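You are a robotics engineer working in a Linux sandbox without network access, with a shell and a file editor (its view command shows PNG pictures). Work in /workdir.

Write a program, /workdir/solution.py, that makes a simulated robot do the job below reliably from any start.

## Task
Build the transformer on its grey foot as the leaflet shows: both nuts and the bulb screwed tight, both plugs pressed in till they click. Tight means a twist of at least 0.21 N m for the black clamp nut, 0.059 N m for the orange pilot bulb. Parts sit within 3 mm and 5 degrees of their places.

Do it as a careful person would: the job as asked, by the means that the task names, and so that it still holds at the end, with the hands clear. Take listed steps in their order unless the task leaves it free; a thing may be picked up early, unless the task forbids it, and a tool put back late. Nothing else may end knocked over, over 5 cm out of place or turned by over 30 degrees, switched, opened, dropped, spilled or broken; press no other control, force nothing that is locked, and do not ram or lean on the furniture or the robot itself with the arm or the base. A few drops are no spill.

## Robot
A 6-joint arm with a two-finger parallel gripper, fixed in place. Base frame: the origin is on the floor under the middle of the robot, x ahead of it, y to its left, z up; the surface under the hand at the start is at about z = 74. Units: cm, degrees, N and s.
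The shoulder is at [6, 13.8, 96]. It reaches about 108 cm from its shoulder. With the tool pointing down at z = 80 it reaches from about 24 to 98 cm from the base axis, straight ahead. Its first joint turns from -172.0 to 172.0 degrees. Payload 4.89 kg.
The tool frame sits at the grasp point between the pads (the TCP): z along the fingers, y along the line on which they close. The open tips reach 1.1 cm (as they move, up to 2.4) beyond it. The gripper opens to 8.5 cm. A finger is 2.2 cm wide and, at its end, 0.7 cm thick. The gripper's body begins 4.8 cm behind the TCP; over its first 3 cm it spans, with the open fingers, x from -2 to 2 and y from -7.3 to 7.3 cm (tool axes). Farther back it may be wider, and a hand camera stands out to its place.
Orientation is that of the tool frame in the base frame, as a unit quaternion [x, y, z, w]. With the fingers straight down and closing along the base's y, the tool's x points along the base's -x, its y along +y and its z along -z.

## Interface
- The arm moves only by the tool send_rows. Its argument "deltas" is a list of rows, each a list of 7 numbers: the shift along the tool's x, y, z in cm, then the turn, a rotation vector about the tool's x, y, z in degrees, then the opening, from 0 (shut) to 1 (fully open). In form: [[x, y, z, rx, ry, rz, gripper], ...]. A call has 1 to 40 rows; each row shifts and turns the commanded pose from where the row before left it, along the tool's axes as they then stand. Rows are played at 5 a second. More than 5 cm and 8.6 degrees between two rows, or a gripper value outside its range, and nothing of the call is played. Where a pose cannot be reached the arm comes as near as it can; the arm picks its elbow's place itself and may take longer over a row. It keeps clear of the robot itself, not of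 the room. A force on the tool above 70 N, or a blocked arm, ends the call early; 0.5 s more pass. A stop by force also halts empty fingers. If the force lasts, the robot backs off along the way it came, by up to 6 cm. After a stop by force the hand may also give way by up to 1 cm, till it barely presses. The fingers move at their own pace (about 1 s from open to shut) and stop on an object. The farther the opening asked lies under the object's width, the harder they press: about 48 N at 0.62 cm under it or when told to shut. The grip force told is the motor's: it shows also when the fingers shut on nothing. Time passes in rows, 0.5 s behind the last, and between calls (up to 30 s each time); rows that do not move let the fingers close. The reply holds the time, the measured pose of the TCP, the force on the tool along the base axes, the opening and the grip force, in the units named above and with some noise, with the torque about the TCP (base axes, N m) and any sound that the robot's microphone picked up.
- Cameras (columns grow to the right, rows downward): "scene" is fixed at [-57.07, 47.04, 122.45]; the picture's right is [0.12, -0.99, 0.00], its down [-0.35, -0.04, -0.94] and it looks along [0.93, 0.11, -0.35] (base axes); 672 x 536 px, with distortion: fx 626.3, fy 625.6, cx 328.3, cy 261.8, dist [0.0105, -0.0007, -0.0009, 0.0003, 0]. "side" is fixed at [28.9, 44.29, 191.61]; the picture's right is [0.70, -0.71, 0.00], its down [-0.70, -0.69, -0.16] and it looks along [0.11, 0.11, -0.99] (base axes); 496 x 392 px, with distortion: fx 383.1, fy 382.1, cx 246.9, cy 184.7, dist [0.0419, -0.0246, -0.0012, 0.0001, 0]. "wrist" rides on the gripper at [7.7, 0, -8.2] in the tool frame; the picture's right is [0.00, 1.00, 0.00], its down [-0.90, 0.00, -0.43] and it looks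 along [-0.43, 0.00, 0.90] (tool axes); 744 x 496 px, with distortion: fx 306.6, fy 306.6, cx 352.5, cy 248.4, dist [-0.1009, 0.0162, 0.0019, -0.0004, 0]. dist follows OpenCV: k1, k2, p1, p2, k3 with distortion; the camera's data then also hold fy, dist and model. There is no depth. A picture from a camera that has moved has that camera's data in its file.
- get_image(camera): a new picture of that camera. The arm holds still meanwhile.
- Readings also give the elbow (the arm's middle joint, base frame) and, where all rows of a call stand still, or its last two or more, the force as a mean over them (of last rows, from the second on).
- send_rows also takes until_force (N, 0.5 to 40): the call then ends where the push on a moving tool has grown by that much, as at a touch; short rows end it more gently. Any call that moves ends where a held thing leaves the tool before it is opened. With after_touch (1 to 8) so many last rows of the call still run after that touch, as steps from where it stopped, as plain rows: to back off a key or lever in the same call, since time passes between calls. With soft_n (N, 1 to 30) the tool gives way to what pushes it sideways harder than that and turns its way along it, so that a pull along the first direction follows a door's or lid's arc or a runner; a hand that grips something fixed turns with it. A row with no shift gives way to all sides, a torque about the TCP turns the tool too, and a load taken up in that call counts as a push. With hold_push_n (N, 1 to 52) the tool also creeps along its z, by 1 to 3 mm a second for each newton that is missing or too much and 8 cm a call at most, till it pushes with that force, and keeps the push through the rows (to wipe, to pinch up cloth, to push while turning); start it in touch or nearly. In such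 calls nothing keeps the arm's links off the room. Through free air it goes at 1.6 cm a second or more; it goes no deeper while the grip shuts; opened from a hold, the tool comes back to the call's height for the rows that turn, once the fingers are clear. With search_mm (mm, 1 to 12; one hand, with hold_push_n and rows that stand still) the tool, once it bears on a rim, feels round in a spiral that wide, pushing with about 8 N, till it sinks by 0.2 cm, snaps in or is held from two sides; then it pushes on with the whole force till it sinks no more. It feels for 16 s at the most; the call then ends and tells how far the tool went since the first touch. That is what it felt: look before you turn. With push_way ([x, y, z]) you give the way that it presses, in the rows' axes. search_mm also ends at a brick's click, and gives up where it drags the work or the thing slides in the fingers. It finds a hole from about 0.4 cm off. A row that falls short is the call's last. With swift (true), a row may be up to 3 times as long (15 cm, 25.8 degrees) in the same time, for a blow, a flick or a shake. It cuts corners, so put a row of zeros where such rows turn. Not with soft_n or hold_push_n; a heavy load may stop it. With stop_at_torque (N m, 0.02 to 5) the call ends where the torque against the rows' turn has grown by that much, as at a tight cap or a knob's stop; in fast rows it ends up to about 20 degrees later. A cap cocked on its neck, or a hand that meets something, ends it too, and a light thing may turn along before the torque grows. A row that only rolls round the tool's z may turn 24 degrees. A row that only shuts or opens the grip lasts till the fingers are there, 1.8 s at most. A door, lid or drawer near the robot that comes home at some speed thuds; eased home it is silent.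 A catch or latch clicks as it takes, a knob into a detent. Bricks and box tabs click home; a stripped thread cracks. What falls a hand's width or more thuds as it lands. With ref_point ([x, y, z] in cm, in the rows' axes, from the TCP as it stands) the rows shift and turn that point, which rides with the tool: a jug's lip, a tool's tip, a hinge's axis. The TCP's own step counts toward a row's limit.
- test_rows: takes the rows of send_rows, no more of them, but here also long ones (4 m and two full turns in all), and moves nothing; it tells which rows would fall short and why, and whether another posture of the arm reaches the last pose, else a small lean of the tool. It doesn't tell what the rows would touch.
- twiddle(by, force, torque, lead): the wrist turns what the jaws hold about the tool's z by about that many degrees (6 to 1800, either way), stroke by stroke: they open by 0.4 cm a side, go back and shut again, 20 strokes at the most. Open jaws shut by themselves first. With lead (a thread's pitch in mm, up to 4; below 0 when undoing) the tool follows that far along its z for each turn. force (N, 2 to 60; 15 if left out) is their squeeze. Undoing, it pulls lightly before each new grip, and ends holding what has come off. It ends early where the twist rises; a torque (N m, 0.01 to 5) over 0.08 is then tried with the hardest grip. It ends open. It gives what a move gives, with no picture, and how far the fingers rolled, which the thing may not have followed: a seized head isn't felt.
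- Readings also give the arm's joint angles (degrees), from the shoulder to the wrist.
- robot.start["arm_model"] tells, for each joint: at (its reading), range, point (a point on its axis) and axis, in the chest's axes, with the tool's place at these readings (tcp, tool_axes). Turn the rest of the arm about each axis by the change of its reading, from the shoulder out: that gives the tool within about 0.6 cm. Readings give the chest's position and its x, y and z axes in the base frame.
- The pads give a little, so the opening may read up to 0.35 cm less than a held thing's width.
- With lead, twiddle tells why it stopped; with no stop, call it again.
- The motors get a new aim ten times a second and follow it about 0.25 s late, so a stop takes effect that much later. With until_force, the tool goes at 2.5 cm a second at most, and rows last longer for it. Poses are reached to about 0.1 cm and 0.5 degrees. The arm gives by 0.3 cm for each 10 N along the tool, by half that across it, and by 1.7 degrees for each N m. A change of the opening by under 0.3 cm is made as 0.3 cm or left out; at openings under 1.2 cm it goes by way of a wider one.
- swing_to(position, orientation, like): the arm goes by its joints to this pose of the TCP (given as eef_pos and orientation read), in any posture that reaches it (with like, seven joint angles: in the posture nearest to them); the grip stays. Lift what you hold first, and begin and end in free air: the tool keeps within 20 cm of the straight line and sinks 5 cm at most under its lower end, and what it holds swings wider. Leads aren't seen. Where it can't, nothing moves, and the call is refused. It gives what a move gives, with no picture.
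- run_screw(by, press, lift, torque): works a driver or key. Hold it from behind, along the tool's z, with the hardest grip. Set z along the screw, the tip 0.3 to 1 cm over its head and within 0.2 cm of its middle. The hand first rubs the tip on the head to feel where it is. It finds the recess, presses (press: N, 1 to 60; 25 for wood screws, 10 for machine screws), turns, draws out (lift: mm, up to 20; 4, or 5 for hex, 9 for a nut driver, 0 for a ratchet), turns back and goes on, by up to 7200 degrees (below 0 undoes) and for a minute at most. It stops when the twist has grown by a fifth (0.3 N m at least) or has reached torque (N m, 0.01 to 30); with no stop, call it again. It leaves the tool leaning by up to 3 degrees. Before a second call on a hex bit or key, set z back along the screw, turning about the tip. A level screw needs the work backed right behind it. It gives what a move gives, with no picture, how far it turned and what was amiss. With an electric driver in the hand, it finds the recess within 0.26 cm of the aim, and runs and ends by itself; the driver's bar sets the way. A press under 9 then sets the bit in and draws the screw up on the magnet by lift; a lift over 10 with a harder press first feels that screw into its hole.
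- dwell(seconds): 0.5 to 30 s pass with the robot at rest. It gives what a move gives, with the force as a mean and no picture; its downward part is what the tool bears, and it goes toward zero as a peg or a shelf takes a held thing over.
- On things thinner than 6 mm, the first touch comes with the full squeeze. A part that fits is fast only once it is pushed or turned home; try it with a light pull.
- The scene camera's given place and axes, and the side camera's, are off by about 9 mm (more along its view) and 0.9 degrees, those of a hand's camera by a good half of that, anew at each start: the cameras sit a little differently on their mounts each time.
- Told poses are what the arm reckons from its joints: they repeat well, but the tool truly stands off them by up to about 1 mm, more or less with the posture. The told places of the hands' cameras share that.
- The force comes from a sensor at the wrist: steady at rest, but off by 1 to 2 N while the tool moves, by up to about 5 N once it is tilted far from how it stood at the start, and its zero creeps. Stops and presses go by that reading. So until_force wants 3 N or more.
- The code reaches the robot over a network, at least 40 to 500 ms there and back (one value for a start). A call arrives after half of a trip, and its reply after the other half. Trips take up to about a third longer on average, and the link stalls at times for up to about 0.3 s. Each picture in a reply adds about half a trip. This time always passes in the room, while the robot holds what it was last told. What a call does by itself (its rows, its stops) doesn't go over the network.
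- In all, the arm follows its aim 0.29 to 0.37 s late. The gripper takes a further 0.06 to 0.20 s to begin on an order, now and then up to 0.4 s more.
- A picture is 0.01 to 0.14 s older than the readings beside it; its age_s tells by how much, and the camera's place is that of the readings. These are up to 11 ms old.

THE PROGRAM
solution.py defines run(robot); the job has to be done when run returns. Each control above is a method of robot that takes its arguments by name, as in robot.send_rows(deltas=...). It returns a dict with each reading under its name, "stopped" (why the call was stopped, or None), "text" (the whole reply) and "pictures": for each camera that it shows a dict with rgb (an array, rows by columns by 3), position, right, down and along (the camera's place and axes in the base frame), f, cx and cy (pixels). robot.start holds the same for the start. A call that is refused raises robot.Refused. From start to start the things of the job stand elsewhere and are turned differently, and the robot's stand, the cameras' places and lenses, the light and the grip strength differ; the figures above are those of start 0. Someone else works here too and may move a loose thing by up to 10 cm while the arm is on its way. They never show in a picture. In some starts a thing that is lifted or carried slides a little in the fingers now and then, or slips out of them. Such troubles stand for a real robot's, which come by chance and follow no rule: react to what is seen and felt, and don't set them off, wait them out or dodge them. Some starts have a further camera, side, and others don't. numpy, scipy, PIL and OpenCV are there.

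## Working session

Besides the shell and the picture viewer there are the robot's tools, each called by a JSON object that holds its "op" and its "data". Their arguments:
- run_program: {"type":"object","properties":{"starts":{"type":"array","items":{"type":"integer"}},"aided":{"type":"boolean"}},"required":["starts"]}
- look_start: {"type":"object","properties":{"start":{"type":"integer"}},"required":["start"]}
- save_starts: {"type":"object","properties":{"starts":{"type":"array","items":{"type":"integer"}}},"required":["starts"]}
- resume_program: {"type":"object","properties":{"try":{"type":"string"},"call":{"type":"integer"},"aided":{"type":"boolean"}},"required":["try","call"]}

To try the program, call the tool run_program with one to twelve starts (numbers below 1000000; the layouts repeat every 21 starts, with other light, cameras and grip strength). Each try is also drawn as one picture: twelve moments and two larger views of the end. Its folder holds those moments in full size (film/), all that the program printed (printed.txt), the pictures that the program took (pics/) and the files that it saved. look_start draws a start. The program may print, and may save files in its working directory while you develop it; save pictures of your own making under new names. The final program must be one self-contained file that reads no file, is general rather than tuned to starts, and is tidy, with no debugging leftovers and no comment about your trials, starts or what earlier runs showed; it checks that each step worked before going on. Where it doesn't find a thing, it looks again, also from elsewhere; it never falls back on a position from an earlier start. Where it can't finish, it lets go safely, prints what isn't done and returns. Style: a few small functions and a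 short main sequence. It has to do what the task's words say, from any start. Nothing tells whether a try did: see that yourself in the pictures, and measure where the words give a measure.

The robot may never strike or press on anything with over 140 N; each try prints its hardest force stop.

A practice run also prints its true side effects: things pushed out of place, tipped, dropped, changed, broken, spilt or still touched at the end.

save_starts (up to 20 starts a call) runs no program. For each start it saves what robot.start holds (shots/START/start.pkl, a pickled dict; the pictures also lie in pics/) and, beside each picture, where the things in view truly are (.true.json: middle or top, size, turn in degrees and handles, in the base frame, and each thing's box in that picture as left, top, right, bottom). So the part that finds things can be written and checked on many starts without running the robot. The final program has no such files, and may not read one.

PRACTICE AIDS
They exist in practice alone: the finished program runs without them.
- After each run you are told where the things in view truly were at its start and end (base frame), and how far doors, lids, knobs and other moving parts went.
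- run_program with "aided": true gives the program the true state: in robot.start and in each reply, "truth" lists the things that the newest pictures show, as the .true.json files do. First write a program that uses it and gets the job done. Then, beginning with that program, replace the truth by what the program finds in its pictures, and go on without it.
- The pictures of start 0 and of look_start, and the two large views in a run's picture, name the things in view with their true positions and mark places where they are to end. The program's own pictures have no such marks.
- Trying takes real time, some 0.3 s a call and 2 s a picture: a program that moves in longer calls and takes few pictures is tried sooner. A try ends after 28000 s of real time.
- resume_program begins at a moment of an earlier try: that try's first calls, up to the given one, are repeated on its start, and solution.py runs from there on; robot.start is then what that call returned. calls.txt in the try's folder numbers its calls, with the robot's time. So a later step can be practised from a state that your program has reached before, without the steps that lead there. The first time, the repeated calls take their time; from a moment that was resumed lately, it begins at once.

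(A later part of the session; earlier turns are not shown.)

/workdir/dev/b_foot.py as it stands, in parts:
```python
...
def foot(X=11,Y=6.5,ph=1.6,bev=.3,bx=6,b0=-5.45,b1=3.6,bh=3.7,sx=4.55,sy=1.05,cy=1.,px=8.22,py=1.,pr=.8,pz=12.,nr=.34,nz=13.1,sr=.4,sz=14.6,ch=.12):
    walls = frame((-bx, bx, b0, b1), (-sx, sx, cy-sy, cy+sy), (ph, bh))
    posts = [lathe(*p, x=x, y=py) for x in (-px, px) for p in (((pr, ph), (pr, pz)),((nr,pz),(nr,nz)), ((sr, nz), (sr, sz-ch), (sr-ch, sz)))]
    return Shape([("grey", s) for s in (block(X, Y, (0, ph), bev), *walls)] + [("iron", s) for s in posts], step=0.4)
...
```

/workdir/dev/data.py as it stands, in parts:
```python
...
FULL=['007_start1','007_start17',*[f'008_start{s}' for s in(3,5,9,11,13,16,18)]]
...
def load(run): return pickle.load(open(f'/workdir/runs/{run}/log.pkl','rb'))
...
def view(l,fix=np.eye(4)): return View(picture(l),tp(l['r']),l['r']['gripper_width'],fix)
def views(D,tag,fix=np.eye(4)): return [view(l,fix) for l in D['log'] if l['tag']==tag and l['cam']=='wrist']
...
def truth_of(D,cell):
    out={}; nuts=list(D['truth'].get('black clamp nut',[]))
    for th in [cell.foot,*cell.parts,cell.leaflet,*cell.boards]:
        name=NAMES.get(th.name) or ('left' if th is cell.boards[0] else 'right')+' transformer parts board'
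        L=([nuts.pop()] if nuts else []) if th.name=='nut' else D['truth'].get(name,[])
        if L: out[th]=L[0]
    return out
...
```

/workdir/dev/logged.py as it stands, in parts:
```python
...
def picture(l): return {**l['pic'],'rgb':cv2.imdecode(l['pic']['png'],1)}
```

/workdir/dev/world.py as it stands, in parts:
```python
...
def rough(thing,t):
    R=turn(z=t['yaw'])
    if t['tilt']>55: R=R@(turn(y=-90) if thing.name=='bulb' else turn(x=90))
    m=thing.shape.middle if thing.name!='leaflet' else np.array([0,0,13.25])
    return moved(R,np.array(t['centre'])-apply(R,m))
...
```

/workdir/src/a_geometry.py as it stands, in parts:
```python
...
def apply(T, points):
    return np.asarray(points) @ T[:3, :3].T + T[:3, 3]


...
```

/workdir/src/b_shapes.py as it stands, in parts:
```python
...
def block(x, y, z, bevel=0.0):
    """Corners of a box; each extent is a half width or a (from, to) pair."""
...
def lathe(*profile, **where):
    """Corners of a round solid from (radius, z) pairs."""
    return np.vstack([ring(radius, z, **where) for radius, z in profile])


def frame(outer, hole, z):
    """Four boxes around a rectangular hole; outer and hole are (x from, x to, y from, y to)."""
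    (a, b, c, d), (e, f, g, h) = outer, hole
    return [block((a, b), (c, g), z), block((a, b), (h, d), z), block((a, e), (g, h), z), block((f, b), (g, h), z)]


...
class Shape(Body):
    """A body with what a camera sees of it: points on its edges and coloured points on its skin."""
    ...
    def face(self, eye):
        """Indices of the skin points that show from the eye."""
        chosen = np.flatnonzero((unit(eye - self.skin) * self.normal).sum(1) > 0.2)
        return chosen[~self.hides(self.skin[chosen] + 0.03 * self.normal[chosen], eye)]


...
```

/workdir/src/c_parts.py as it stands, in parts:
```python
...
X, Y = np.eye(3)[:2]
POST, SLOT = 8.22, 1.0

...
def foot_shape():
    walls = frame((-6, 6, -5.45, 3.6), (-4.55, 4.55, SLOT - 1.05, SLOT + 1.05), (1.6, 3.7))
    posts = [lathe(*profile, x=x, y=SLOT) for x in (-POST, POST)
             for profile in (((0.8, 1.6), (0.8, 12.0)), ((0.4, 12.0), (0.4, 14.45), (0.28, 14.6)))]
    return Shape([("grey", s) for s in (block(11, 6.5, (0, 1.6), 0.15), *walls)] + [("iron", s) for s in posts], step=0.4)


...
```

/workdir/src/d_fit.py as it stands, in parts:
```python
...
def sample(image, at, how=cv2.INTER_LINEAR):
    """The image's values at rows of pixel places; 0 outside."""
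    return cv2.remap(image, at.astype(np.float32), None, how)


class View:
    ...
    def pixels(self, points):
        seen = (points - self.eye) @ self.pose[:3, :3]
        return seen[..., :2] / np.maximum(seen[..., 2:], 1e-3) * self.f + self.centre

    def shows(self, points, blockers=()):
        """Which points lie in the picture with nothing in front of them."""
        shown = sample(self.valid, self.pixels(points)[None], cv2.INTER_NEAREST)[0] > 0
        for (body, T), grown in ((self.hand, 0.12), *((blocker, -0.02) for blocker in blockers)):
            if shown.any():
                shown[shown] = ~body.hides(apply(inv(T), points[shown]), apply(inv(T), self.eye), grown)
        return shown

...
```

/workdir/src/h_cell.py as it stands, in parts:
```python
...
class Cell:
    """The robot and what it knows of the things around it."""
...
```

```bash
cd /workdir && cat src/e_arm.py src/f_world.py src/h_cell.py
```

```text
from d_fit import *

# ---------------------------------------------------------------- the arm

SHOULDER = np.array([6.0, 0.0, 96.0])
UPPER_ARM, FOREARM, WRIST = 42.5, 39.2, (13.35, 10.0, 24.2)
LOWEST, HIGHEST = np.array([[-100, -90, 12, -60, 15, -168], [118, 105, 156, 265, 165, 168]])
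OPEN = 8.52


def upright_plane(q1):
    """Directions along and across the plane in which the arm works."""
    c, s, o = np.cos(q1), np.sin(q1), np.zeros_like(q1)
    return np.concatenate([c, s, o], -1), np.concatenate([-s, c, o], -1)


def joints_for(tools):
    """Joint angles for tool poses; the elbow reads 0 where the arm is too short."""
    x, z, wrist = tools[..., :3, 0], tools[..., :3, 2], tools[..., :3, 3] - WRIST[2] * tools[..., :3, 2] - SHOULDER
    east, north = wrist[..., :1], wrist[..., 1:2]
    q1 = np.arctan2(north, east) - np.arcsin(np.minimum(WRIST[0] / np.hypot(east, north), 1))
    ahead, across = upright_plane(q1)
    link = unit(np.cross(z, across))
    far, high = (dot(wrist - WRIST[1] * link, axis) for axis in (ahead, UP))
    q3 = np.arccos(np.clip((far ** 2 + high ** 2 - UPPER_ARM ** 2 - FOREARM ** 2) / (2 * UPPER_ARM * FOREARM), -1, 1))
    q2 = np.arctan2(far, high) - np.arctan2(FOREARM * np.sin(q3), UPPER_ARM + FOREARM * np.cos(q3))
    q4 = q2 + q3 + np.arctan2(dot(link, UP), dot(link, ahead))
    q6 = np.arctan2(dot(x, np.cross(link, z)), -dot(x, link))
    return np.degrees(np.concatenate([q1, q2, q3, q4, np.arccos(np.clip(dot(z, across), -1, 1)), q6], -1))


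def posture(joints):
    """Tool poses for rows of joint angles, and the middles of balls that cover the arm."""
    q1, q2, q3, q4, q5, q6 = np.radians(joints).T[..., None]
    ahead, across = upright_plane(q1)
    elbow = SHOULDER + UPPER_ARM * (np.sin(q2) * ahead + np.cos(q2) * UP)
    end = elbow + FOREARM * (np.sin(q2 + q3) * ahead + np.cos(q2 + q3) * UP)
    link = np.cos(q4 - q2 - q3) * ahead + np.sin(q4 - q2 - q3) * UP
    wrist = end + WRIST[0] * across + WRIST[1] * link
    z = np.cos(q5) * across + np.sin(q5) * np.cross(across, link)
    x = np.sin(q6) * np.cross(link, z) - np.cos(q6) * link
    tools = np.tile(np.eye(4), (len(x), 1, 1))
    tools[:, :3] = np.stack([x, np.cross(z, x), z, wrist + WRIST[2] * z], -1)
    balls = [elbow + 13 * across, *(elbow + (end - elbow) * share for share in np.linspace(0, 1, 7)),
             end + 7 * across, end + WRIST[0] * across, wrist, wrist - 3 * z]
    return tools, np.stack(balls, 1)


def allowed(joints):
    """Within the joints' ranges and clear of the robot's own mast."""
    return ((joints > LOWEST) & (joints < HIGHEST)).all(-1) & (joints[..., 1] > -5 - 0.27 * (102 - joints[..., 0]))


def sweep(a, b):
    """Joint angles in small steps from a to b."""
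    return np.linspace(a, b, 2 + int(np.max(np.abs(b - a) / (2, 2, 3, 4, 4, 8))))


class Arm:
    def __init__(self, robot):
        self.robot, self.reading, self.opening = robot, robot.start, OPEN

    @property
    def pose(self):
        return pose(self.reading["eef_pos"], Rotation.from_quat(self.reading["orientation"]).as_matrix())

    @property
    def width(self):
        return self.reading["gripper_width"]

    def call(self, control, **arguments):
        self.reading = getattr(self.robot, control)(**arguments)
        return self.reading

    def rows(self, start, poses, pace=1.0):
        """Rows through the poses; at pace 1 they are as long as the robot takes them."""
        poses = [start, *poses]
        lengths = [np.max(np.divide(gap(a, b), (4.6 * pace, 8 * pace))) + 1e-6 for a, b in zip(poses, poses[1:])]
        marks = np.cumsum([0, *lengths])
        places = np.interp(np.linspace(0, marks[-1], int(marks[-1]) + 2), marks, range(len(poses)))
        path = [blend(poses[int(p)], poses[min(int(p) + 1, len(poses) - 1)], p % 1) for p in places]
        return [[*(inv(a) @ b)[:3, 3], *turn_between(a, b)] for a, b in zip(path, path[1:])]

    def play(self, rows, **options):
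        """Sends rows; tells whether all of them ran."""
        for i in range(0, len(rows), 40):
            deltas = [[*map(float, row), float(np.clip(self.opening / OPEN, 0, 1))] for row in rows[i:i + 40]]
            reading = self.call("send_rows", deltas=deltas, **options)
            if reading["stopped"] or any(key.startswith("out of reach") for key in reading):
                return False
        return True

    def move(self, *poses, pace=1.0, rest=1, **options):
        return self.play(self.rows(self.pose, poses, pace) + [[0] * 6] * rest, **options)

    def go(self, *poses, **options):
        if not self.move(*poses, **options):
            raise Trouble(f"the arm stopped on its way: {self.reading['stopped'] or 'out of reach'}")

    def set_fingers(self, opening):
        self.opening = opening
        self.play([[0] * 6] * 2)
from e_arm import *

# ---------------------------------------------------------------- free space and plans

ROOM = Body([block((-150, 150), (13, 30), (0, 120)), block((66, 90), (-120, 30), (0, 120)),
             block((-150, 150), (-25.5, 30), (63.5, 120)), block((-150, 150), (9, 30), (50, 120)),
             np.array([(x, y, z) for x in (-21, 21) for y, z in ((-9.65, 0), (4.4, 26.5), (9.7, 0))])])
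APPROACH = 5.0


@lru_cache(None)
def hand_points(width):
    """Points on the hand at this opening, each with the room it needs."""
    points = []
    for i, corners in enumerate(hand_solids(width)):
        hull, (step, room) = ConvexHull(corners), ((0.8, 0.12), (1.3, 0.35), (1.9, 0.8))[(i > 1) + (i > 7)]
        points += [(*p, room) for p, _ in Shape.hull_skin(hull, step)] + [(*p, room) for p in corners[hull.vertices]]
        if i < 2:
            points += [(*e[0], room) for e in Shape.hull_edges(hull, 0.5)]
    return np.array(points)


def load_points(thing, grasp):
    """Points on a held thing, in the tool's axes, each with the room it needs."""
    points = apply(inv(grasp), np.vstack([thing.shape.corners[::4], thing.shape.edge[::6]]))
    return np.c_[points, np.full(len(points), 0.2)]


def lowest(tools, points):
    return (tools[:, 2, :3] @ points[:, :3].T - points[:, 3]).min(1) + tools[:, 2, 3]


def room_at(places, needs, obstacles):
    spare = np.minimum(places[..., 2] - BENCH - needs, 2)
    needs = np.broadcast_to(needs, spare.shape)
    for body, T in obstacles:
        local = apply(inv(T), places)
        near = (np.abs(local - body.middle) < body.half + 2 + needs[..., None]).all(-1)
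        if near.any():
            spare[near] = np.minimum(spare[near], body.distance(local[near]) - needs[near])
    return spare.min(-1)


def room_for(tools, points, obstacles):
    """The room to spare, up to 2 cm, for the arm and the points that ride with the tool; below 0 out of reach."""
    joints = joints_for(tools)
    spare = np.full(len(tools), -1.0)
    able = allowed(joints)
    if able.any():
        places = points[:, :3] @ tools[able, :3, :3].transpose(0, 2, 1) + tools[able, None, :3, 3]
        spare[able] = np.minimum(room_at(places, points[:, 3], obstacles), room_at(posture(joints[able])[1], 6.5, obstacles))
    return spare


def route(start, goal, points, obstacles, floor):
    """Poses of a short free way that keeps above the floor except at its ends; None if there is none."""
    ends = joints_for(np.array([start, goal]))
    steps = [*itertools.product((3, 6, 10, 15, 21), (0,), (0,)), *itertools.product((8, 16), (14,), (-50, 0, 50))]
    above = [moved(T, UP * rise - heading(bearing(T[:3, 3]) + way) * pull) for T in (start, goal) for rise, pull, way in steps]
    upright = [(q1, q2, q3, q2 + q3, 90, q6) for q1, *_, q6 in ends for q2, q3 in ((-2, 108), (-4, 122), (12, 104))]
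    stops = np.vstack([joints_for(np.array(above)), upright])
    stops = np.vstack([ends, stops[room_for(posture(stops)[0], points, obstacles) > 0.5]])
    places = posture(stops)[0][:, :3, 3]
    costs = (np.abs(stops[:, None] - stops) / (4, 5, 8, 8, 8, 8)).max(-1) + np.linalg.norm(places[:, None] - places, axis=2) / 5 + 1
    at_ends = np.clip(room_for(np.array([start, goal]), points, obstacles), -0.9, 0.6)

    @lru_cache(None)
    def leg(i, j):
        tools = posture(sweep(stops[i], stops[j]))[0][1:]
        away = tools[:, None, :3, 3] - places[:2]
        needed = np.minimum((at_ends - 0.05 + 0.2 * np.linalg.norm(away, axis=2)).min(1), 1.5)
        low = (lowest(tools, points) < floor) & (np.linalg.norm(away[..., :2], axis=2).min(1) > 5)
        return None if low.any() or (room_for(tools, points, obstacles) < needed).any() else tools

    while True:
        before, way = dijkstra(costs, indices=0, return_predecessors=True)[1], [1]
        if before[1] < 0:
            return None
        while way[0]:
            way.insert(0, before[way[0]])
        blocked = next((pair for pair in zip(way, way[1:]) if leg(*pair) is None), None)
        if blocked is None:
            return [T for pair in zip(way, way[1:]) for T in leg(*pair)][:-1] + [goal]
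        costs[blocked] = 0


@dataclass(eq=False)
class Grasp:
    pose: np.ndarray        # of the tool, in the thing's axes
    width: float
    opening: float
    cost: float


@lru_cache(None)
def grasps(thing):
    """All ways to hold a thing: from any side of a grip, deep or shallow, the fingers opened wide or barely."""
    bites = [(1.1, 0, 0), (0.7, 0, 0.1), (0.4, 0, 0.5), (0, 0, 1.5)]
    bites += [(bite, side * (1.1 - bite), cost) for bite, cost in ((0.55, 0.7), (0.35, 1.4)) for side in (1, -1)]
    found = []
    for (point, closing, width), angle, side in itertools.product(thing.grips, np.arange(0, 360, 7.5), (1, -1)):
        axes = np.c_[np.cross(side * closing, UP), side * closing, UP] @ turn(y=angle)[:3, :3]
        for (bite, aside, cost), (spare, risk) in itertools.product(bites, ((1.6, 0), (0.7, 1))):
            tool = pose(point, axes) @ shift(aside, 0, bite - 1.1 - 0.94 * finger_drop(width))
            points = hand_points(width + spare)
            if (thing.shape.distance(apply(tool, points[:, :3])) > points[:, 3]).all():
                found.append(Grasp(tool, width, width + spare, cost + risk + abs(point[0]) / 10))
    return found


def holds(grasp, places, lean):
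    """(cost, index) of the places at which the arm reaches a thing by this grasp within the lean, cheapest first."""
    tools = places @ grasp.pose
    leans = slant(-tools[:, :3, 2])
    if leans.min() > lean:
        return []
    joints = joints_for(tools)
    able = (leans <= lean) & allowed(joints) & (lowest(tools, hand_points(grasp.width)) > BENCH)
    costs = (leans / 45) ** 2 + (joints[:, 5] / 250) ** 2 + (slant(tools[:, :3, 1]) - 90) ** 2 / 400 + 8 / joints[:, 2].clip(1)
    return sorted((costs[i], i) for i in np.flatnonzero(able))


def plans(thing, starts, goals, lean, obstacles):
    """Ways to take a thing from one of the starts to one of the goals, best first: (grasp, start, goal)."""
    places = np.array([T @ twin for T in (*starts, *goals) for twin in thing.twins])
    count = len(thing.twins) * len(starts)

    @lru_cache(None)
    def free(grasp, i):
        tool = places[i] @ grasp.pose
        carrying = np.array([tool, moved(tool, UP * (APPROACH / 2 + thing.entry * (i >= count)))])
        nearing = np.array([tool @ shift(z=-back) for back in (0, 2, APPROACH)])
        return all(room_for(tools, hand_points(width), obstacles).min() >= 0
                   for tools, width in ((nearing, grasp.opening), (carrying, grasp.width)))

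    queue = []
    for grasp in grasps(thing):
        picks = holds(grasp, places[:count], 62)
        puts = picks and [(2 * cost, count + i) for cost, i in holds(grasp, places[count:], lean)]
        if puts:
            heapq.heappush(queue, (grasp.cost + picks[0][0] + puts[0][0], id(grasp), grasp, picks, puts))
    while queue:
        *_, grasp, picks, puts = heapq.heappop(queue)
        if not free(grasp, puts[0][1]):
            del puts[0]
        elif not free(grasp, picks[0][1]):
            del picks[0]
        else:
            yield grasp, places[picks.pop(0)[1]], places[puts[0][1]]
        if picks and puts:
            heapq.heappush(queue, (grasp.cost + picks[0][0] + puts[0][0], id(grasp), grasp, picks, puts))


def detour(thing, spot, obstacles):
    """A way to put a thing down on the spot so that it can go to its seat from there, or at least lies better."""
    seat = [thing.base.pose @ thing.seat]
    lying = [[resting(thing, up, spot, yaw) for yaw in range(0, 360, 30)] for up in thing.rests]
    for places in lying:
        onward = [start for _, start, _ in itertools.islice(plans(thing, places, seat, thing.lean, obstacles), 12)]
        yield from plans(thing, [thing.pose], onward, 62, obstacles) if onward else ()
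    for places in lying:
        yield from plans(thing, [thing.pose], places, 62, obstacles)


def resting(thing, up, spot, yaw):
    """The pose of a thing that lies on a spot with this direction of it up."""
    T = turn(z=yaw) @ pose(axes=Rotation.align_vectors([UP], [up])[0].as_matrix())
    middle, lowest = apply(T, thing.shape.middle), apply(T, thing.shape.corners)[:, 2].min()
    return moved(T, spot - np.r_[middle[:2], lowest])


def free_spot(obstacles, leaflet, near):
    """A bare place on the bench within easy reach."""
    spots = np.array([apply(leaflet, (x, y, 0)) for x in range(-44, 45, 2) for y in range(-52, -20, 2)])
    corners = [apply(T, body.skin)[:, :2] for body, T in obstacles[1:]]
    room = np.minimum(cKDTree(np.vstack(corners)).query(spots[:, :2])[0], 13)
    reach = np.linalg.norm(spots[:, :2] - SHOULDER[:2], axis=1)
    return spots[np.argmax(room - np.abs(reach - 56) / 5 - np.linalg.norm(spots - near, axis=1) / 25)]


def viewpoints(point, distance, here, earlier):
    """Tool poses from which the hand's camera sees a point; near ones with a fresh line of sight come first."""
    outward, sight = bearing(point - SHOULDER), np.array([-np.sin(np.radians(20)), 0, np.cos(np.radians(20))])
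    leans = [(0, 0), (0, -20), *itertools.product((-45, 0, 45), (20, 40))]
    tools = np.array([pose(point) @ turn(z=outward + way) @ turn(y=180 - lean) @ turn(z=roll) @ pose(-MOUNT[:3, 3] - distance * sight)
                      for way, lean in leans for roll in range(0, 360, 30)])
    lines = unit((tools @ MOUNT)[:, :3, 3] - point)
    costs = np.abs(joints_for(tools) - joints_for(here)).max(1) / 100 + (slant(lines) / 45) ** 2 + slant(-tools[:, :3, 2]) / 60
    for view in earlier:
        costs += 4 * np.clip(1 - np.linalg.norm(lines - unit(view.eye - point), axis=1) / 0.6, 0, 1)
    return tools[np.argsort(costs)]
from f_world import *

# ---------------------------------------------------------------- moving and looking


class Cell:
    """The robot and what it knows of the things around it."""

    def __init__(self, robot):
        self.arm = Arm(robot)
        self.foot, self.parts = make_kit()
        self.leaflet, *self.boards = make_furniture()
        self.fix = np.eye(4)        # how the hand's camera is off its told place
        self.held = self.in_hand = None

    def things(self, *skip):
        return [t for t in (self.foot, *self.parts, *self.boards) if t.pose is not None and t not in (self.held, *skip)]

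    def obstacles(self, *skip):
        room = [] if self.leaflet.pose is None else [(ROOM, self.leaflet.pose)]
        return room + [(t.shape, t.pose) for t in self.things(*skip)]

    def points(self):
        """The points that ride with the tool."""
        hand = hand_points(round(self.arm.width, 1))
        return np.vstack([hand, load_points(self.held, inv(self.in_hand))]) if self.held else hand

    def way_to(self, goal):
        tallest = max([2 * p.shape.half[2] for p in self.parts if not p.built and p is not self.held], default=0)
        return route(self.arm.pose, goal, self.points(), self.obstacles(), BENCH + 1.5 + tallest)

    def travel(self, goal):
        way = self.way_to(goal)
        if way is None:
            raise Trouble("no free way")
        self.arm.go(*way, rest=2)

    def look(self):
        picture = self.arm.robot.get_image(camera="wrist")["pictures"]["wrist"]
        return View(picture, self.arm.pose, self.arm.width, self.fix)

    def look_at(self, point, distance, earlier=(), target=None):
        """Takes a picture of a point, from another side than the earlier views."""
        for reach in (distance, distance + 7, distance + 16):
            tools = viewpoints(point, reach, self.arm.pose, earlier)
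            for tool in tools[room_for(tools, self.points(), self.obstacles()) > 1.5][:25]:
                eye = (tool @ MOUNT)[:3, 3]
                if not any(body.hides(apply(inv(T), [point + UP]), apply(inv(T), eye))[0] for body, T in self.obstacles(target)):
                    way = self.way_to(tool)
                    if way:
                        self.arm.go(*way, rest=2)
                        return self.look()
        raise Trouble("no place to look from")
```

```bash
cd /workdir && cat dev/logged.py dev/collect.py dev/data.py dev/world.py dev/bundle.py dev/b_foot.py
```

```text
import sys,pickle,time; sys.path.insert(0,'/workdir/src')
import numpy as np, cv2
np.set_printoptions(precision=2,suppress=True,linewidth=220)
USUAL=('stopped','text','clock','eef_pos','orientation','ft_force','torque','gripper_width','grip_force','joint angles','elbow',"joints allow a turn about the tool's z of",'chest position','chest axes','truth','pictures','mean force')
class Logged:
    """Wraps the robot: one line a call, pictures and truth kept."""
    def __init__(s,robot):
        s.robot=robot; s.start=robot.start; s.Refused=robot.Refused; s.n=0; s.log=[]; s.tag=''; s.truth={}; s.last=robot.start
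        s.note(robot.start); s.out=sys.stdout; sys.stdout=open('log.txt','w',buffering=1)
        for c,p in (robot.start.get('pictures') or {}).items(): s.keep(c,p,robot.start.get('truth'))
    def note(s,r):
        for t in r.get('truth') or []:
            L=s.truth.setdefault(t['name'],[])
            if 'nut' in t['name']:
                L[:]=[o for o in L if np.linalg.norm(np.subtract(o['centre'],t['centre']))>2][-1:]+[t]
            else: L[:]=[t]
    def keep(s,cam,p,truth):
        p=dict(p); p['png']=cv2.imencode('.png',p.pop('rgb'),[cv2.IMWRITE_PNG_COMPRESSION,1])[1]
        s.log.append(dict(n=s.n,tag=s.tag,cam=cam,pic=p,truth=truth,r={k:s.last[k] for k in('eef_pos','orientation','gripper_width','clock')}))
    def save(s,**more): pickle.dump(dict(log=s.log,truth=s.truth,**more),open('log.pkl','wb')); sys.stdout=s.out; print(''.join(l[:200] for l in open('log.txt') if l.startswith(('!','Traceback')))[-1500:])
    def __getattr__(s,name):
        def call(**k):
            r=getattr(s.robot,name)(**k); s.n+=1; s.note(r)
            if name=='get_image': s.keep(k['camera'],r['pictures'][k['camera']],r.get('truth')); print(f'  #{s.n} pic {len(s.log)-1} {s.tag}',flush=True); return r
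            if 'eef_pos' in r:
                s.last=r; opts={a:b for a,b in k.items() if a!='deltas'}
                print(f"  #{s.n} {r['clock']:.1f}s {name if name!='send_rows' else len(k['deltas'])} {opts or ''} p={r['eef_pos']} F={r.get('mean force',r['ft_force'])} M={r['torque']} w={r['gripper_width']}/{r['grip_force']}",r['stopped'] or '',{a:b for a,b in r.items() if a not in USUAL} or '',flush=True)
            return r
        return call
def load(run):
    import glob
    D=pickle.load(open(sorted(glob.glob(f'/workdir/runs/{run}*/log.pkl'))[-1],'rb'))
    return D
def picture(l): return {**l['pic'],'rgb':cv2.imdecode(l['pic']['png'],1)}
import sys,traceback; sys.path.insert(0,'/workdir/dev')
from logged import *
from h_cell import *
from world import NAMES,rough
def from_truth(cell,robot):
    nuts=list(robot.truth.get('black clamp nut',[]))
    for th in [cell.foot,*cell.parts,cell.leaflet,*cell.boards]:
        name=NAMES.get(th.name) or ('left' if th is cell.boards[0] else 'right')+' transformer parts board'
        L=[nuts.pop()] if th.name=='nut' and nuts else robot.truth.get(name,[]) if th.name!='nut' else []
        if L: th.pose=rough(th,L[0])
def work_bearing(picture):
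    view=View(picture,np.eye(4),OPEN)
    grid=np.array([r*heading(b)+(*SHOULDER[:2],BENCH) for r in range(36,100,2) for b in range(-100,140,2)])
    rgb=sample(view.rgb,view.pixels(grid)[None])[0].astype(float)+1
    wood=(rgb[:,0]>1.35*rgb[:,2])&(rgb[:,1]>1.15*rgb[:,2])&(sample(view.valid,view.pixels(grid)[None])[0]>0)
    b=np.array([bearing(g-SHOULDER) for g in grid[wood]])
    print('wood',wood.sum(),np.percentile(b,[3,50,97]))
    return np.percentile(b,[3,97]).mean()
def run(robot):
    robot=Logged(robot); cell=Cell(robot); arm=cell.arm
    try:
        mid=work_bearing(robot.start['pictures']['scene'])
        now=bearing(arm.pose[:3,3]-SHOULDER)
        robot.tag='wide'
        for b in (mid+28,mid,mid-28)[::1 if now>mid else -1]:
            cell.travel(pose(SHOULDER+52*heading(b)+UP*8)@turn(z=b)@turn(y=180-20)); cell.look()
        from_truth(cell,robot)
        print({t.name:t.pose is not None for t in [cell.foot,*cell.parts,cell.leaflet,*cell.boards]})
        print('foot bearing',bearing(cell.foot.pose[:3,3]-SHOULDER),'mid',mid)
        robot.tag='foot'; views=[]
        for k in range(4): views.append(cell.look_at(cell.foot.pose[:3,3]+UP*4,30,views,cell.foot))
        robot.tag='survey'
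        for x,y in [(-15,-45),(-45,-45),(-42,-15),(-15,-15),(15,-15),(42,-15),(45,-45),(15,-45)]:
            try: cell.look_at(apply(cell.leaflet.pose,(x,y,1)),35,target=cell.foot)
            except Trouble as e: print('! TROUBLE',x,y,e)
        from_truth(cell,robot)
        for p in cell.parts:
            robot.tag=p.name; views=[]
            if p.pose is None: print('! UNKNOWN',p.name); continue
            try:
                for k in range(2): views.append(cell.look_at(apply(p.pose,p.shape.middle),17+p.shape.radius,views,p))
            except Trouble as e: print('! TROUBLE',p.name,e)
        robot.tag='stands'; views=[]
        for k in range(2): views.append(cell.look_at(apply(cell.boards[1].pose,(0,-10,2.5)),20,views,cell.boards[1]))
    except Exception: traceback.print_exc(file=sys.stdout)
    robot.save()
import sys; sys.path.insert(0,'/workdir/dev')
from logged import *
from h_cell import *
from world import NAMES,rough
from show import sheet,gam,crop
FULL=['007_start1','007_start17',*[f'008_start{s}' for s in(3,5,9,11,13,16,18)]]
PART=[f'008_start{s}' for s in(2,4,12,19,20)]
def load(run): return pickle.load(open(f'/workdir/runs/{run}/log.pkl','rb'))
def tp(r): return pose(r['eef_pos'],Rotation.from_quat(r['orientation']).as_matrix())
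def view(l,fix=np.eye(4)): return View(picture(l),tp(l['r']),l['r']['gripper_width'],fix)
def views(D,tag,fix=np.eye(4)): return [view(l,fix) for l in D['log'] if l['tag']==tag and l['cam']=='wrist']
class Fake:
    start={'eef_pos':[50,0,100],'orientation':[0,1,0,0],'gripper_width':8.5}
def truth_of(D,cell):
    out={}; nuts=list(D['truth'].get('black clamp nut',[]))
    for th in [cell.foot,*cell.parts,cell.leaflet,*cell.boards]:
        name=NAMES.get(th.name) or ('left' if th is cell.boards[0] else 'right')+' transformer parts board'
        L=([nuts.pop()] if nuts else []) if th.name=='nut' else D['truth'].get(name,[])
        if L: out[th]=L[0]
    return out
def draw(items,v,size=400,h=None,g=.8,at=None):
    U=[v.pixels(apply(T,S.edge[S.outline(apply(inv(T),v.eye))])) for S,T in items]; u=U[0]
    c=(u.min(0)+u.max(0))/2 if at is None else at; h=h or np.ptp(u,axis=0).max()*.65
    im=gam(crop(v.rgb,c,h,size),g)
    for u,col in zip(U,[(0,255,0),(255,0,255),(0,255,255),(255,255,0)]*5):
        for p in (u-c)*size/(2*h)+size/2:
            if np.abs(p).max()<3000: cv2.circle(im,(int(p[0]*8),int(p[1]*8)),5,col,-1,cv2.LINE_AA,3)
    return im
def label(im,t): cv2.putText(im,t,(4,16),0,.5,(255,255,0),1,cv2.LINE_AA); return im
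def euler(T): return Rotation.from_matrix(T[:3,:3]).as_euler('ZYX',degrees=True)
import sys,json,pickle; sys.path.insert(0,'/workdir/src')
from f_world import *
np.set_printoptions(precision=2,suppress=True,linewidth=200)
NAMES={'foot':'transformer foot','core':'iron core','blue coil':'blue coil','red coil':'red coil','yoke':'iron yoke','saddle':'rubber saddle','bar':'clamp bar','nut':'black clamp nut','plug':'yellow link plug','holder':'white bulb holder','bulb':'orange pilot bulb','leaflet':'transformer leaflet'}
def truth(s):
    T={}
    for s_ in (s%21,s%21+21,s%21+42):
      for c in ['scene','side','wrist']:
        try: d=json.load(open(f'/workdir/shots/{s_}/pics/000_{c}.true.json'))
        except Exception: continue
        for t in d['things']: T[(t['name'],tuple(t['centre']))]=t
    return list(T.values())
def rough(thing,t):
    R=turn(z=t['yaw'])
    if t['tilt']>55: R=R@(turn(y=-90) if thing.name=='bulb' else turn(x=90))
    m=thing.shape.middle if thing.name!='leaflet' else np.array([0,0,13.25])
    return moved(R,np.array(t['centre'])-apply(R,m))
def setup(T):
    foot,parts=make_kit(); F=make_furniture(); used=set()
    for th in [foot,*parts,*F]:
        name=NAMES.get(th.name) or ('left' if th is F[1] else 'right')+' transformer parts board'
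        for t in T:
            if t['name']==name and (name,tuple(t['centre'])) not in used:
                used.add((name,tuple(t['centre']))); th.pose=rough(th,t); break
    return foot,parts,F
from data import *
import inspect
def bundle(fn,groups,free,reaches=(2,1.5,1.5,1.5),blockers=None,**kw):
    """groups: dicts T, views, spread, slack. Shared dims by Schur."""
    kw={**{k:p.default for k,p in inspect.signature(fn).parameters.items()},**kw}
    for g in groups: g['x']=np.zeros(12); g['T0']=g['T']; g['cams']=[v.pose for v in g['views']]
    for reach in reaches:
        S=fn(**kw); D=[]
        for k in free:
            S2=fn(**{**kw,k:kw[k]+.003})
            d,nn=cKDTree(np.c_[S2.edge,.05*(S2.left+S2.right)]).query(np.c_[S.edge,.05*(S.left+S.right)])
            dd=(S2.edge[nn]-S.edge); dd-=S.along*dot(dd,S.along); D.append(np.where((d[:,None]<.3)&(np.linalg.norm(dd,axis=1,keepdims=True)<.009),dd/.003,0))
        D=np.array(D); tree=cKDTree(S.edge); H=np.eye(len(free))*30; b=np.zeros(len(free)); keep=[]; res=[]
        for g in groups:
            pivot=pose(apply(g['T0'],S.middle),g.get('axes',np.eye(3))); J=[];r=[];w=[];K=[]
            for v in g['views']:
                P,sl,m,ww=edge_terms(S,g['T'],v,reach,g.get('blockers',()))
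                if not len(P): continue
                i=tree.query(apply(inv(g['T']),P))[1]
                J.append(np.c_[leverage(P,sl,pivot),-leverage(P,sl,v.pose)]); r.append(m); w.append(ww); K.append((D[:,i]*(sl@g['T'][:3,:3])).sum(2).T)
            J,K,r,w=np.vstack(J),np.vstack(K),np.concatenate(r),np.concatenate(w); st=np.r_[g['spread'],g.get('slack',np.full(6,1e-6))]**-2.
            W=w/(1+(r/.5)**2); A=np.linalg.inv(J.T*W@J+np.diag(st)); B=J.T*W@K; c=J.T@(W*r)-st*g['x']
            H+=K.T*W@K-B.T@A@B; b+=K.T@(W*r)-B.T@A@c; keep.append((A,B,c,pivot)); res.append(np.abs(r[w>.5]))
        d=np.linalg.solve(H,b)*1.3
        for k,e in zip(free,d): kw[k]+=e
        for g,(A,B,c,pivot) in zip(groups,keep):
            g['x']+=A@(c-B@d); g['T']=pivot@nudge(g['x'][:6])@inv(pivot)@g['T0']
            for v,C in zip(g['views'],g['cams']): v.pose=C@nudge(g['x'][6:])
    sd=np.sqrt(np.diag(np.linalg.inv(H)))
    print(fn.__name__,'res %.3f'%np.median(np.concatenate(res)),' '.join(f'{k}={kw[k]:.3f}({s*1000:.0f})' for k,s in zip(free,sd)))
    return kw
from bundle import *
def foot(X=11,Y=6.5,ph=1.6,bev=.3,bx=6,b0=-5.45,b1=3.6,bh=3.7,sx=4.55,sy=1.05,cy=1.,px=8.22,py=1.,pr=.8,pz=12.,nr=.34,nz=13.1,sr=.4,sz=14.6,ch=.12):
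    walls = frame((-bx, bx, b0, b1), (-sx, sx, cy-sy, cy+sy), (ph, bh))
    posts = [lathe(*p, x=x, y=py) for x in (-px, px) for p in (((pr, ph), (pr, pz)),((nr,pz),(nr,nz)), ((sr, nz), (sr, sz-ch), (sr-ch, sz)))]
    return Shape([("grey", s) for s in (block(X, Y, (0, ph), bev), *walls)] + [("iron", s) for s in posts], step=0.4)
cell=Cell(Fake); G=[]
for run in ['007_start1','007_start17','008_start3','008_start5','008_start13','008_start18','008_start4','008_start19','008_start12']:
    D=load(run); tr=truth_of(D,cell); T0=rough(cell.foot,tr[cell.foot]); V=views(D,'foot')+views(D,'wide')[1:2]
    T,q,fix=fit(cell.foot.shape,T0,V,(2,2,.01,.05,.05,5),reaches=(10,7,5,3,2,1.5,1.5),slack=(.5,.5,.8,1,1,1))
    T=pose([*T[:2,3],74])@turn(z=euler(T)[0])
    G.append(dict(T=T,views=V,spread=(2,2,.01,.05,.05,5),slack=(.5,.5,.8,1,1,1)))
for k in range(2):
  kw=bundle(foot,G,'X Y ph bev bx b0 b1 bh sx sy cy px py pr pz nr nz sr sz'.split(),reaches=(2,2,1.5,1.5,1.5,1.5),**(kw if k else {}))
```

```bash
cd /workdir && cat dev/show.py && cat > dev/t1.py <<'E'
from data import *
D=load(sys.argv[1]); L=[l for l in D['log'] if l['tag'] in sys.argv[2].split(',') and l['cam']=='wrist']
print(len(L)); ims=[cv2.resize(picture(l)['rgb'],(496,330),interpolation=cv2.INTER_AREA) for l in L]
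while len(ims)%3: ims.append(ims[0]*0)
cv2.imwrite('/workdir/v/a.png',np.vstack([np.hstack(ims[i:i+3]) for i in range(0,len(ims),3)])[...,::-1])
E
cd dev && python t1.py 008_start18 wide,survey
```

```text
import sys,pickle; sys.path.insert(0,'/workdir/dev')
from simple import *
def campose(p): return pose(p['position'],np.array([p['right'],p['down'],p['along']]).T)
def K(p): return np.array([[p['f'],0,p['cx']],[0,p['fy'],p['cy']],[0,0,1]])
def proj(p,X,C=None):
    Xc=apply(inv(campose(p) if C is None else C),np.atleast_2d(X))
    return cv2.projectPoints(Xc,np.zeros(3),np.zeros(3),K(p),np.array(p['dist'],float))[0][:,0]
def crop(im,c,h,S):
    M=np.array([[S/(2*h),0,S/2-c[0]*S/(2*h)],[0,S/(2*h),S/2-c[1]*S/(2*h)]])
    return cv2.warpAffine(im,M,(S,S),flags=cv2.INTER_CUBIC)
def sheet(ims,n,path='/workdir/v/a.png'):
    h=max(i.shape[0] for i in ims); w=max(i.shape[1] for i in ims)
    W=np.zeros((h*((len(ims)+n-1)//n),w*n,3),np.uint8)
    for k,i in enumerate(ims): W[k//n*h:k//n*h+i.shape[0],k%n*w:k%n*w+i.shape[1]]=i
    cv2.imwrite(path,W[...,::-1])
def gam(im,g=.75): return (255*(im/255.)**g).astype(np.uint8)
11
```

View /workdir/v/a.png

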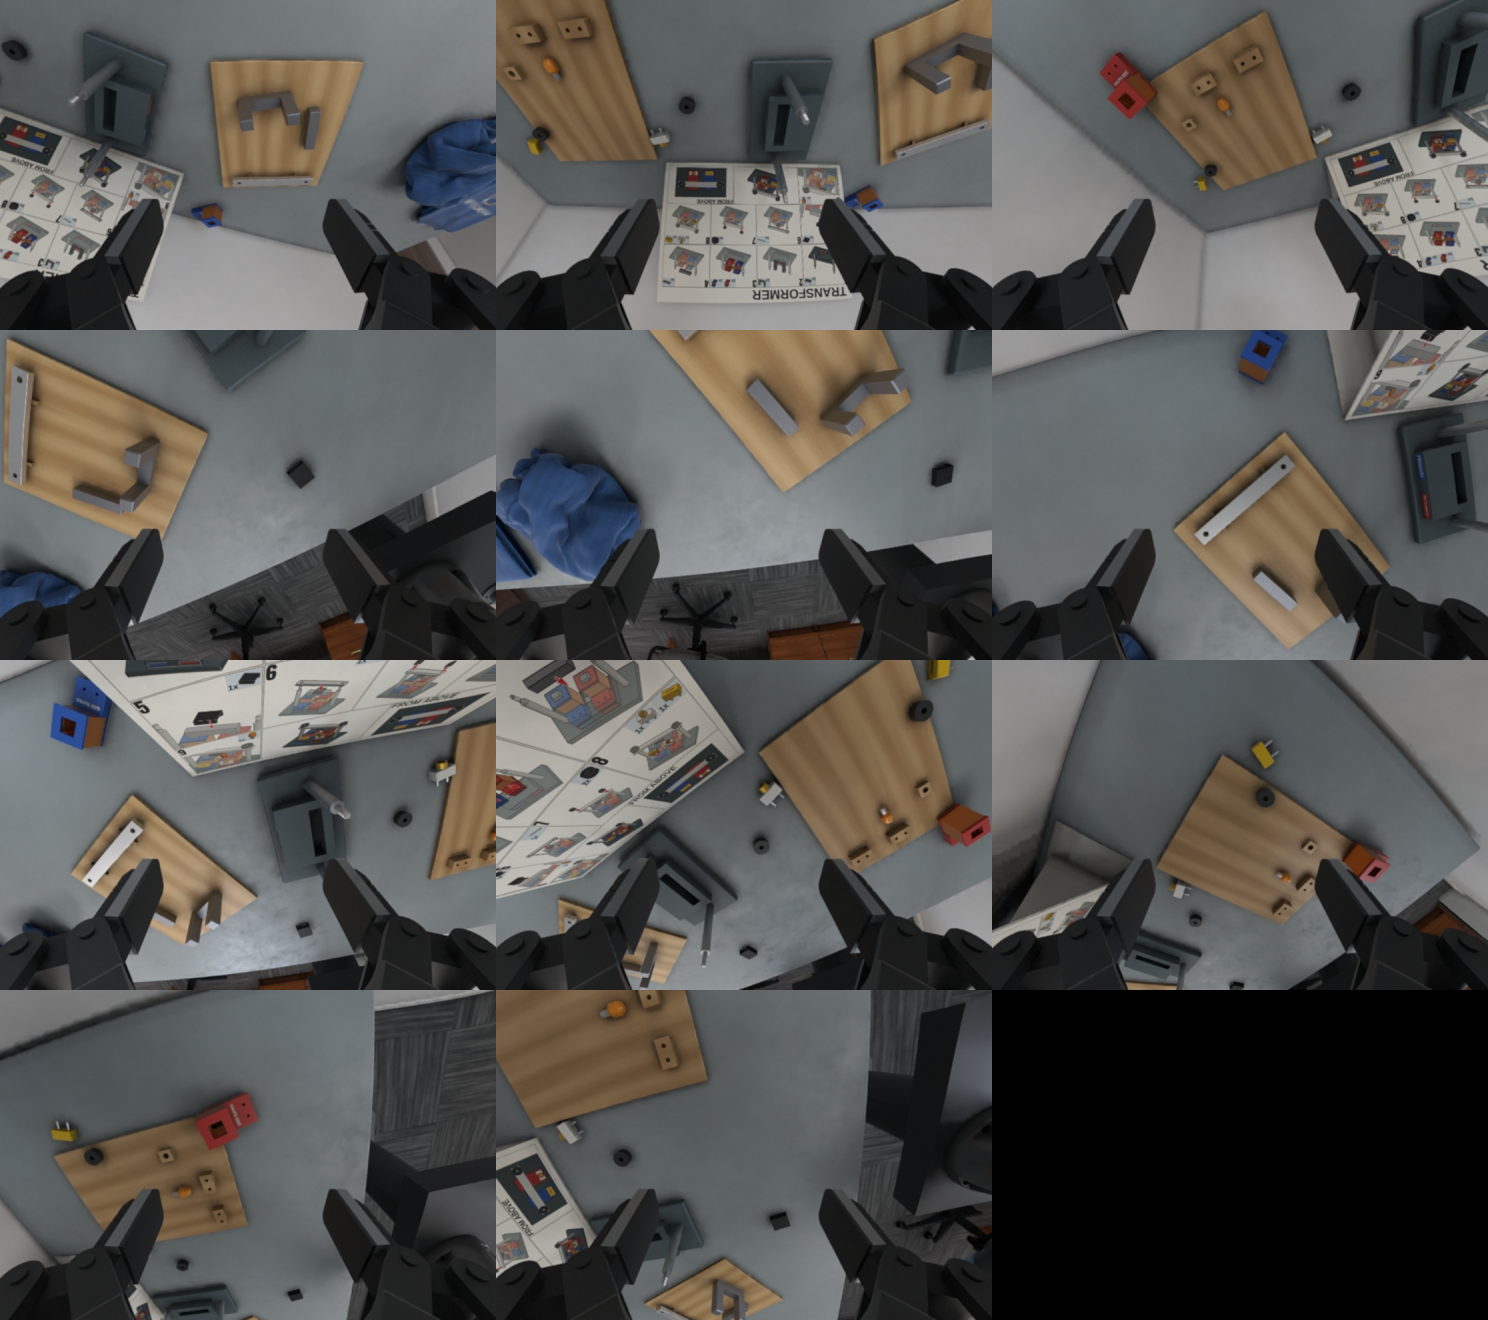

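```bash
cd /workdir && python - <<'E'
import re
p='src/c_parts.py'; s=open(p).read()
s=s.replace('''    walls = frame((-6, 6, -5.45, 3.6), (-4.55, 4.55, SLOT - 1.05, SLOT + 1.05), (1.6, 3.7))
    posts = [lathe(*profile, x=x, y=SLOT) for x in (-POST, POST)
             for profile in (((0.8, 1.6), (0.8, 12.0)), ((0.4, 12.0), (0.4, 14.45), (0.28, 14.6)))]
    return Shape([("grey", s) for s in (block(11, 6.5, (0, 1.6), 0.15), *walls)] + [("iron", s) for s in posts], step=0.4)''',
'''    walls = frame((-6, 6, -5.4, 3.6), (-4.53, 4.53, SLOT - 1.03, SLOT + 1.03), (1.8, 3.7))
    posts = [lathe(*profile, x=x, y=SLOT) for x in (-POST, POST)
             for profile in (((0.8, 1.8), (0.8, 12.2)), ((0.4, 12.2), (0.4, 14.48), (0.28, 14.6)))]
    return Shape([("grey", s) for s in (block(11, 6.5, (0, 1.8), 0.4), *walls)] + [("iron", s) for s in posts], step=0.4)''')
s=s.replace("POST, SLOT = 8.22, 1.0","POST, SLOT = 8.2, 1.0")
open(p,'w').write(s)
E
cat > dev/colours.py <<'E'
from data import *
import collections
cell=Cell(Fake); ALL=collections.defaultdict(list)
for run in FULL:
    D=load(run); tr=truth_of(D,cell)
    for th,t in tr.items(): th.pose=rough(th,t)
    if cell.leaflet not in tr: continue
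    V=views(D,'foot'); cell.foot.pose,q,fix=fit(cell.foot.shape,cell.foot.pose,V,(2,2,.05,.1,.1,5),reaches=(10,7,5,3,2,1.5,1.5),slack=(.5,.5,.8,1,1,1))
    V=[view(l,fix) for l in D['log'] if l['cam']=='wrist' and l['tag']]
    grid=np.array([apply(cell.leaflet.pose,(x,y,0)) for x in range(-50,56,2) for y in range(-50,-10,2)])
    refs=[]
    for v in V:
        g=grid[v.shows(grid)]
        if len(g)<20: continue
        c=np.log(sample(v.rgb,v.pixels(g)[None])[0]+8.); ch=c-c[:,1:2]; bare=np.abs(ch[:,0]-ch[:,2])<.2
        if bare.sum()<10: continue
        ref=np.median(ch[bare],0)+np.median(c[:,1]); refs.append(ref)
        def feat(P):
            c=np.log(sample(v.rgb,v.pixels(P)[None])[0]+8.)-ref; return np.c_[c[:,1],c[:,0]-c[:,2],(c[:,0]+c[:,2])/2-c[:,1]]
        ALL['bench'].append(feat(g[bare]))
        for th,t in tr.items():
            if 8<t['tilt']<82: continue
            S=th.shape; i=S.face(apply(inv(th.pose),v.eye)); 
            if not len(i): continue
            i=i[v.shows(apply(th.pose,S.skin[i]),[(o.shape,o.pose) for o in tr if o is not th and th.name=='board'])]
            for col in set(S.colour[i]): ALL[col+':'+th.name.split()[-1]].append(feat(apply(th.pose,S.skin[i[S.colour[i]==col]]))[::1 if S.radius<12 else 10])
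    refs=np.array(refs); print(run,'G',np.exp(np.percentile(refs[:,1],[0,50,100])).round(),'cast',np.median(refs-refs[:,1:2],0),np.std(refs-refs[:,1:2],0))
for k,F in sorted(ALL.items()):
    F=np.vstack(F); print(k.ljust(14),len(F),*np.percentile(F,[16,50,84],axis=0).T)
E
cd dev && OMP_NUM_THREADS=1 python colours.py
```

```text
007_start1 G [120. 140. 182.] cast [-0.09  0.    0.07] [0. 0. 0.]
007_start17 G [ 92. 121. 138.] cast [-0.02  0.   -0.01] [0.01 0.   0.  ]
008_start3 G [114. 130. 146.] cast [-0.05  0.    0.02] [0.01 0.   0.  ]
008_start5 G [ 91. 111. 147.] cast [-0.03  0.    0.01] [0. 0. 0.]
008_start9 G [ 97. 112. 137.] cast [-0.03  0.   -0.01] [0.01 0.   0.01]
008_start11 G [105. 120. 133.] cast [-0.05  0.    0.  ] [0.01 0.   0.  ]
008_start13 G [ 93. 129. 155.] cast [-0.05  0.    0.04] [0. 0. 0.]
008_start16 G [ 94. 125. 137.] cast [-0.06  0.    0.02] [0. 0. 0.]
008_start18 G [ 92. 105. 126.] cast [-0.05  0.    0.02] [0. 0. 0.]
bench          74604 [-0.37  0.    0.14] [-0.02  0.    0.02] [-0.01 -0.    0.01]
black:nut      15641 [-1.23 -0.91 -0.66] [0.01 0.05 0.41] [-0.01  0.01  0.03]
black:saddle   4864 [-1.39 -1.1  -0.79] [0.   0.04 0.1 ] [-0.01  0.01  0.04]
blue:coil      13834 [-0.88 -0.51 -0.24] [-0.97 -0.77 -0.29] [0.07 0.1  0.13]
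brass:holder   3886 [-0.59 -0.16  0.05] [0.49 0.95 1.18] [-0.3  -0.22 -0.08]
copper:coil    20557 [-1.13 -0.68 -0.47] [0.57 1.04 1.39] [-0.03  0.04  0.19]
grey:foot      6042 [-0.92 -0.54 -0.38] [-0.12 -0.09 -0.06] [-0.03 -0.02 -0.  ]
iron:bar       18851 [-0.16  0.12  0.23] [0.04 0.06 0.33] [0.   0.02 0.02]
iron:core      24267 [-0.66 -0.43 -0.17] [-0.04  0.02  0.34] [-0.    0.02  0.03]
iron:foot      769 [-0.81 -0.47 -0.17] [-0.1  -0.03  0.05] [-0.02  0.    0.02]
iron:yoke      12258 [-0.72 -0.25  0.09] [-0.02  0.02  0.32] [-0.    0.02  0.03]
orange:bulb    7509 [-0.41 -0.12  0.05] [0.52 1.   1.41] [-0.19 -0.07  0.  ]
paper:leaflet  1703 [-0.36  0.27  0.52] [0.04 0.11 0.14] [-0.01  0.    0.01]
red:coil       15078 [-1.11 -0.82 -0.54] [0.67 1.02 1.16] [0.23 0.43 0.49]
steel:bulb     2149 [-0.38 -0.12  0.09] [0.03 0.53 0.91] [-0.06 -0.01  0.02]
steel:holder   1776 [-0.34 -0.05  0.21] [0.03 0.06 0.16] [0.   0.01 0.02]
steel:plug     1689 [-0.39 -0.1   0.16] [0.07 0.18 0.44] [-0.03  0.01  0.02]
white:holder   17470 [-0.26  0.31  0.47] [0.07 0.09 0.13] [-0.    0.    0.01]
wood:board     12913 [-0.15  0.01  0.13] [0.51 0.57 0.63] [-0.05 -0.04 -0.03]
yellow:plug    17436 [-0.48  0.04  0.28] [0.89 1.35 1.6 ] [-0.54 -0.42 -0.21]
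```

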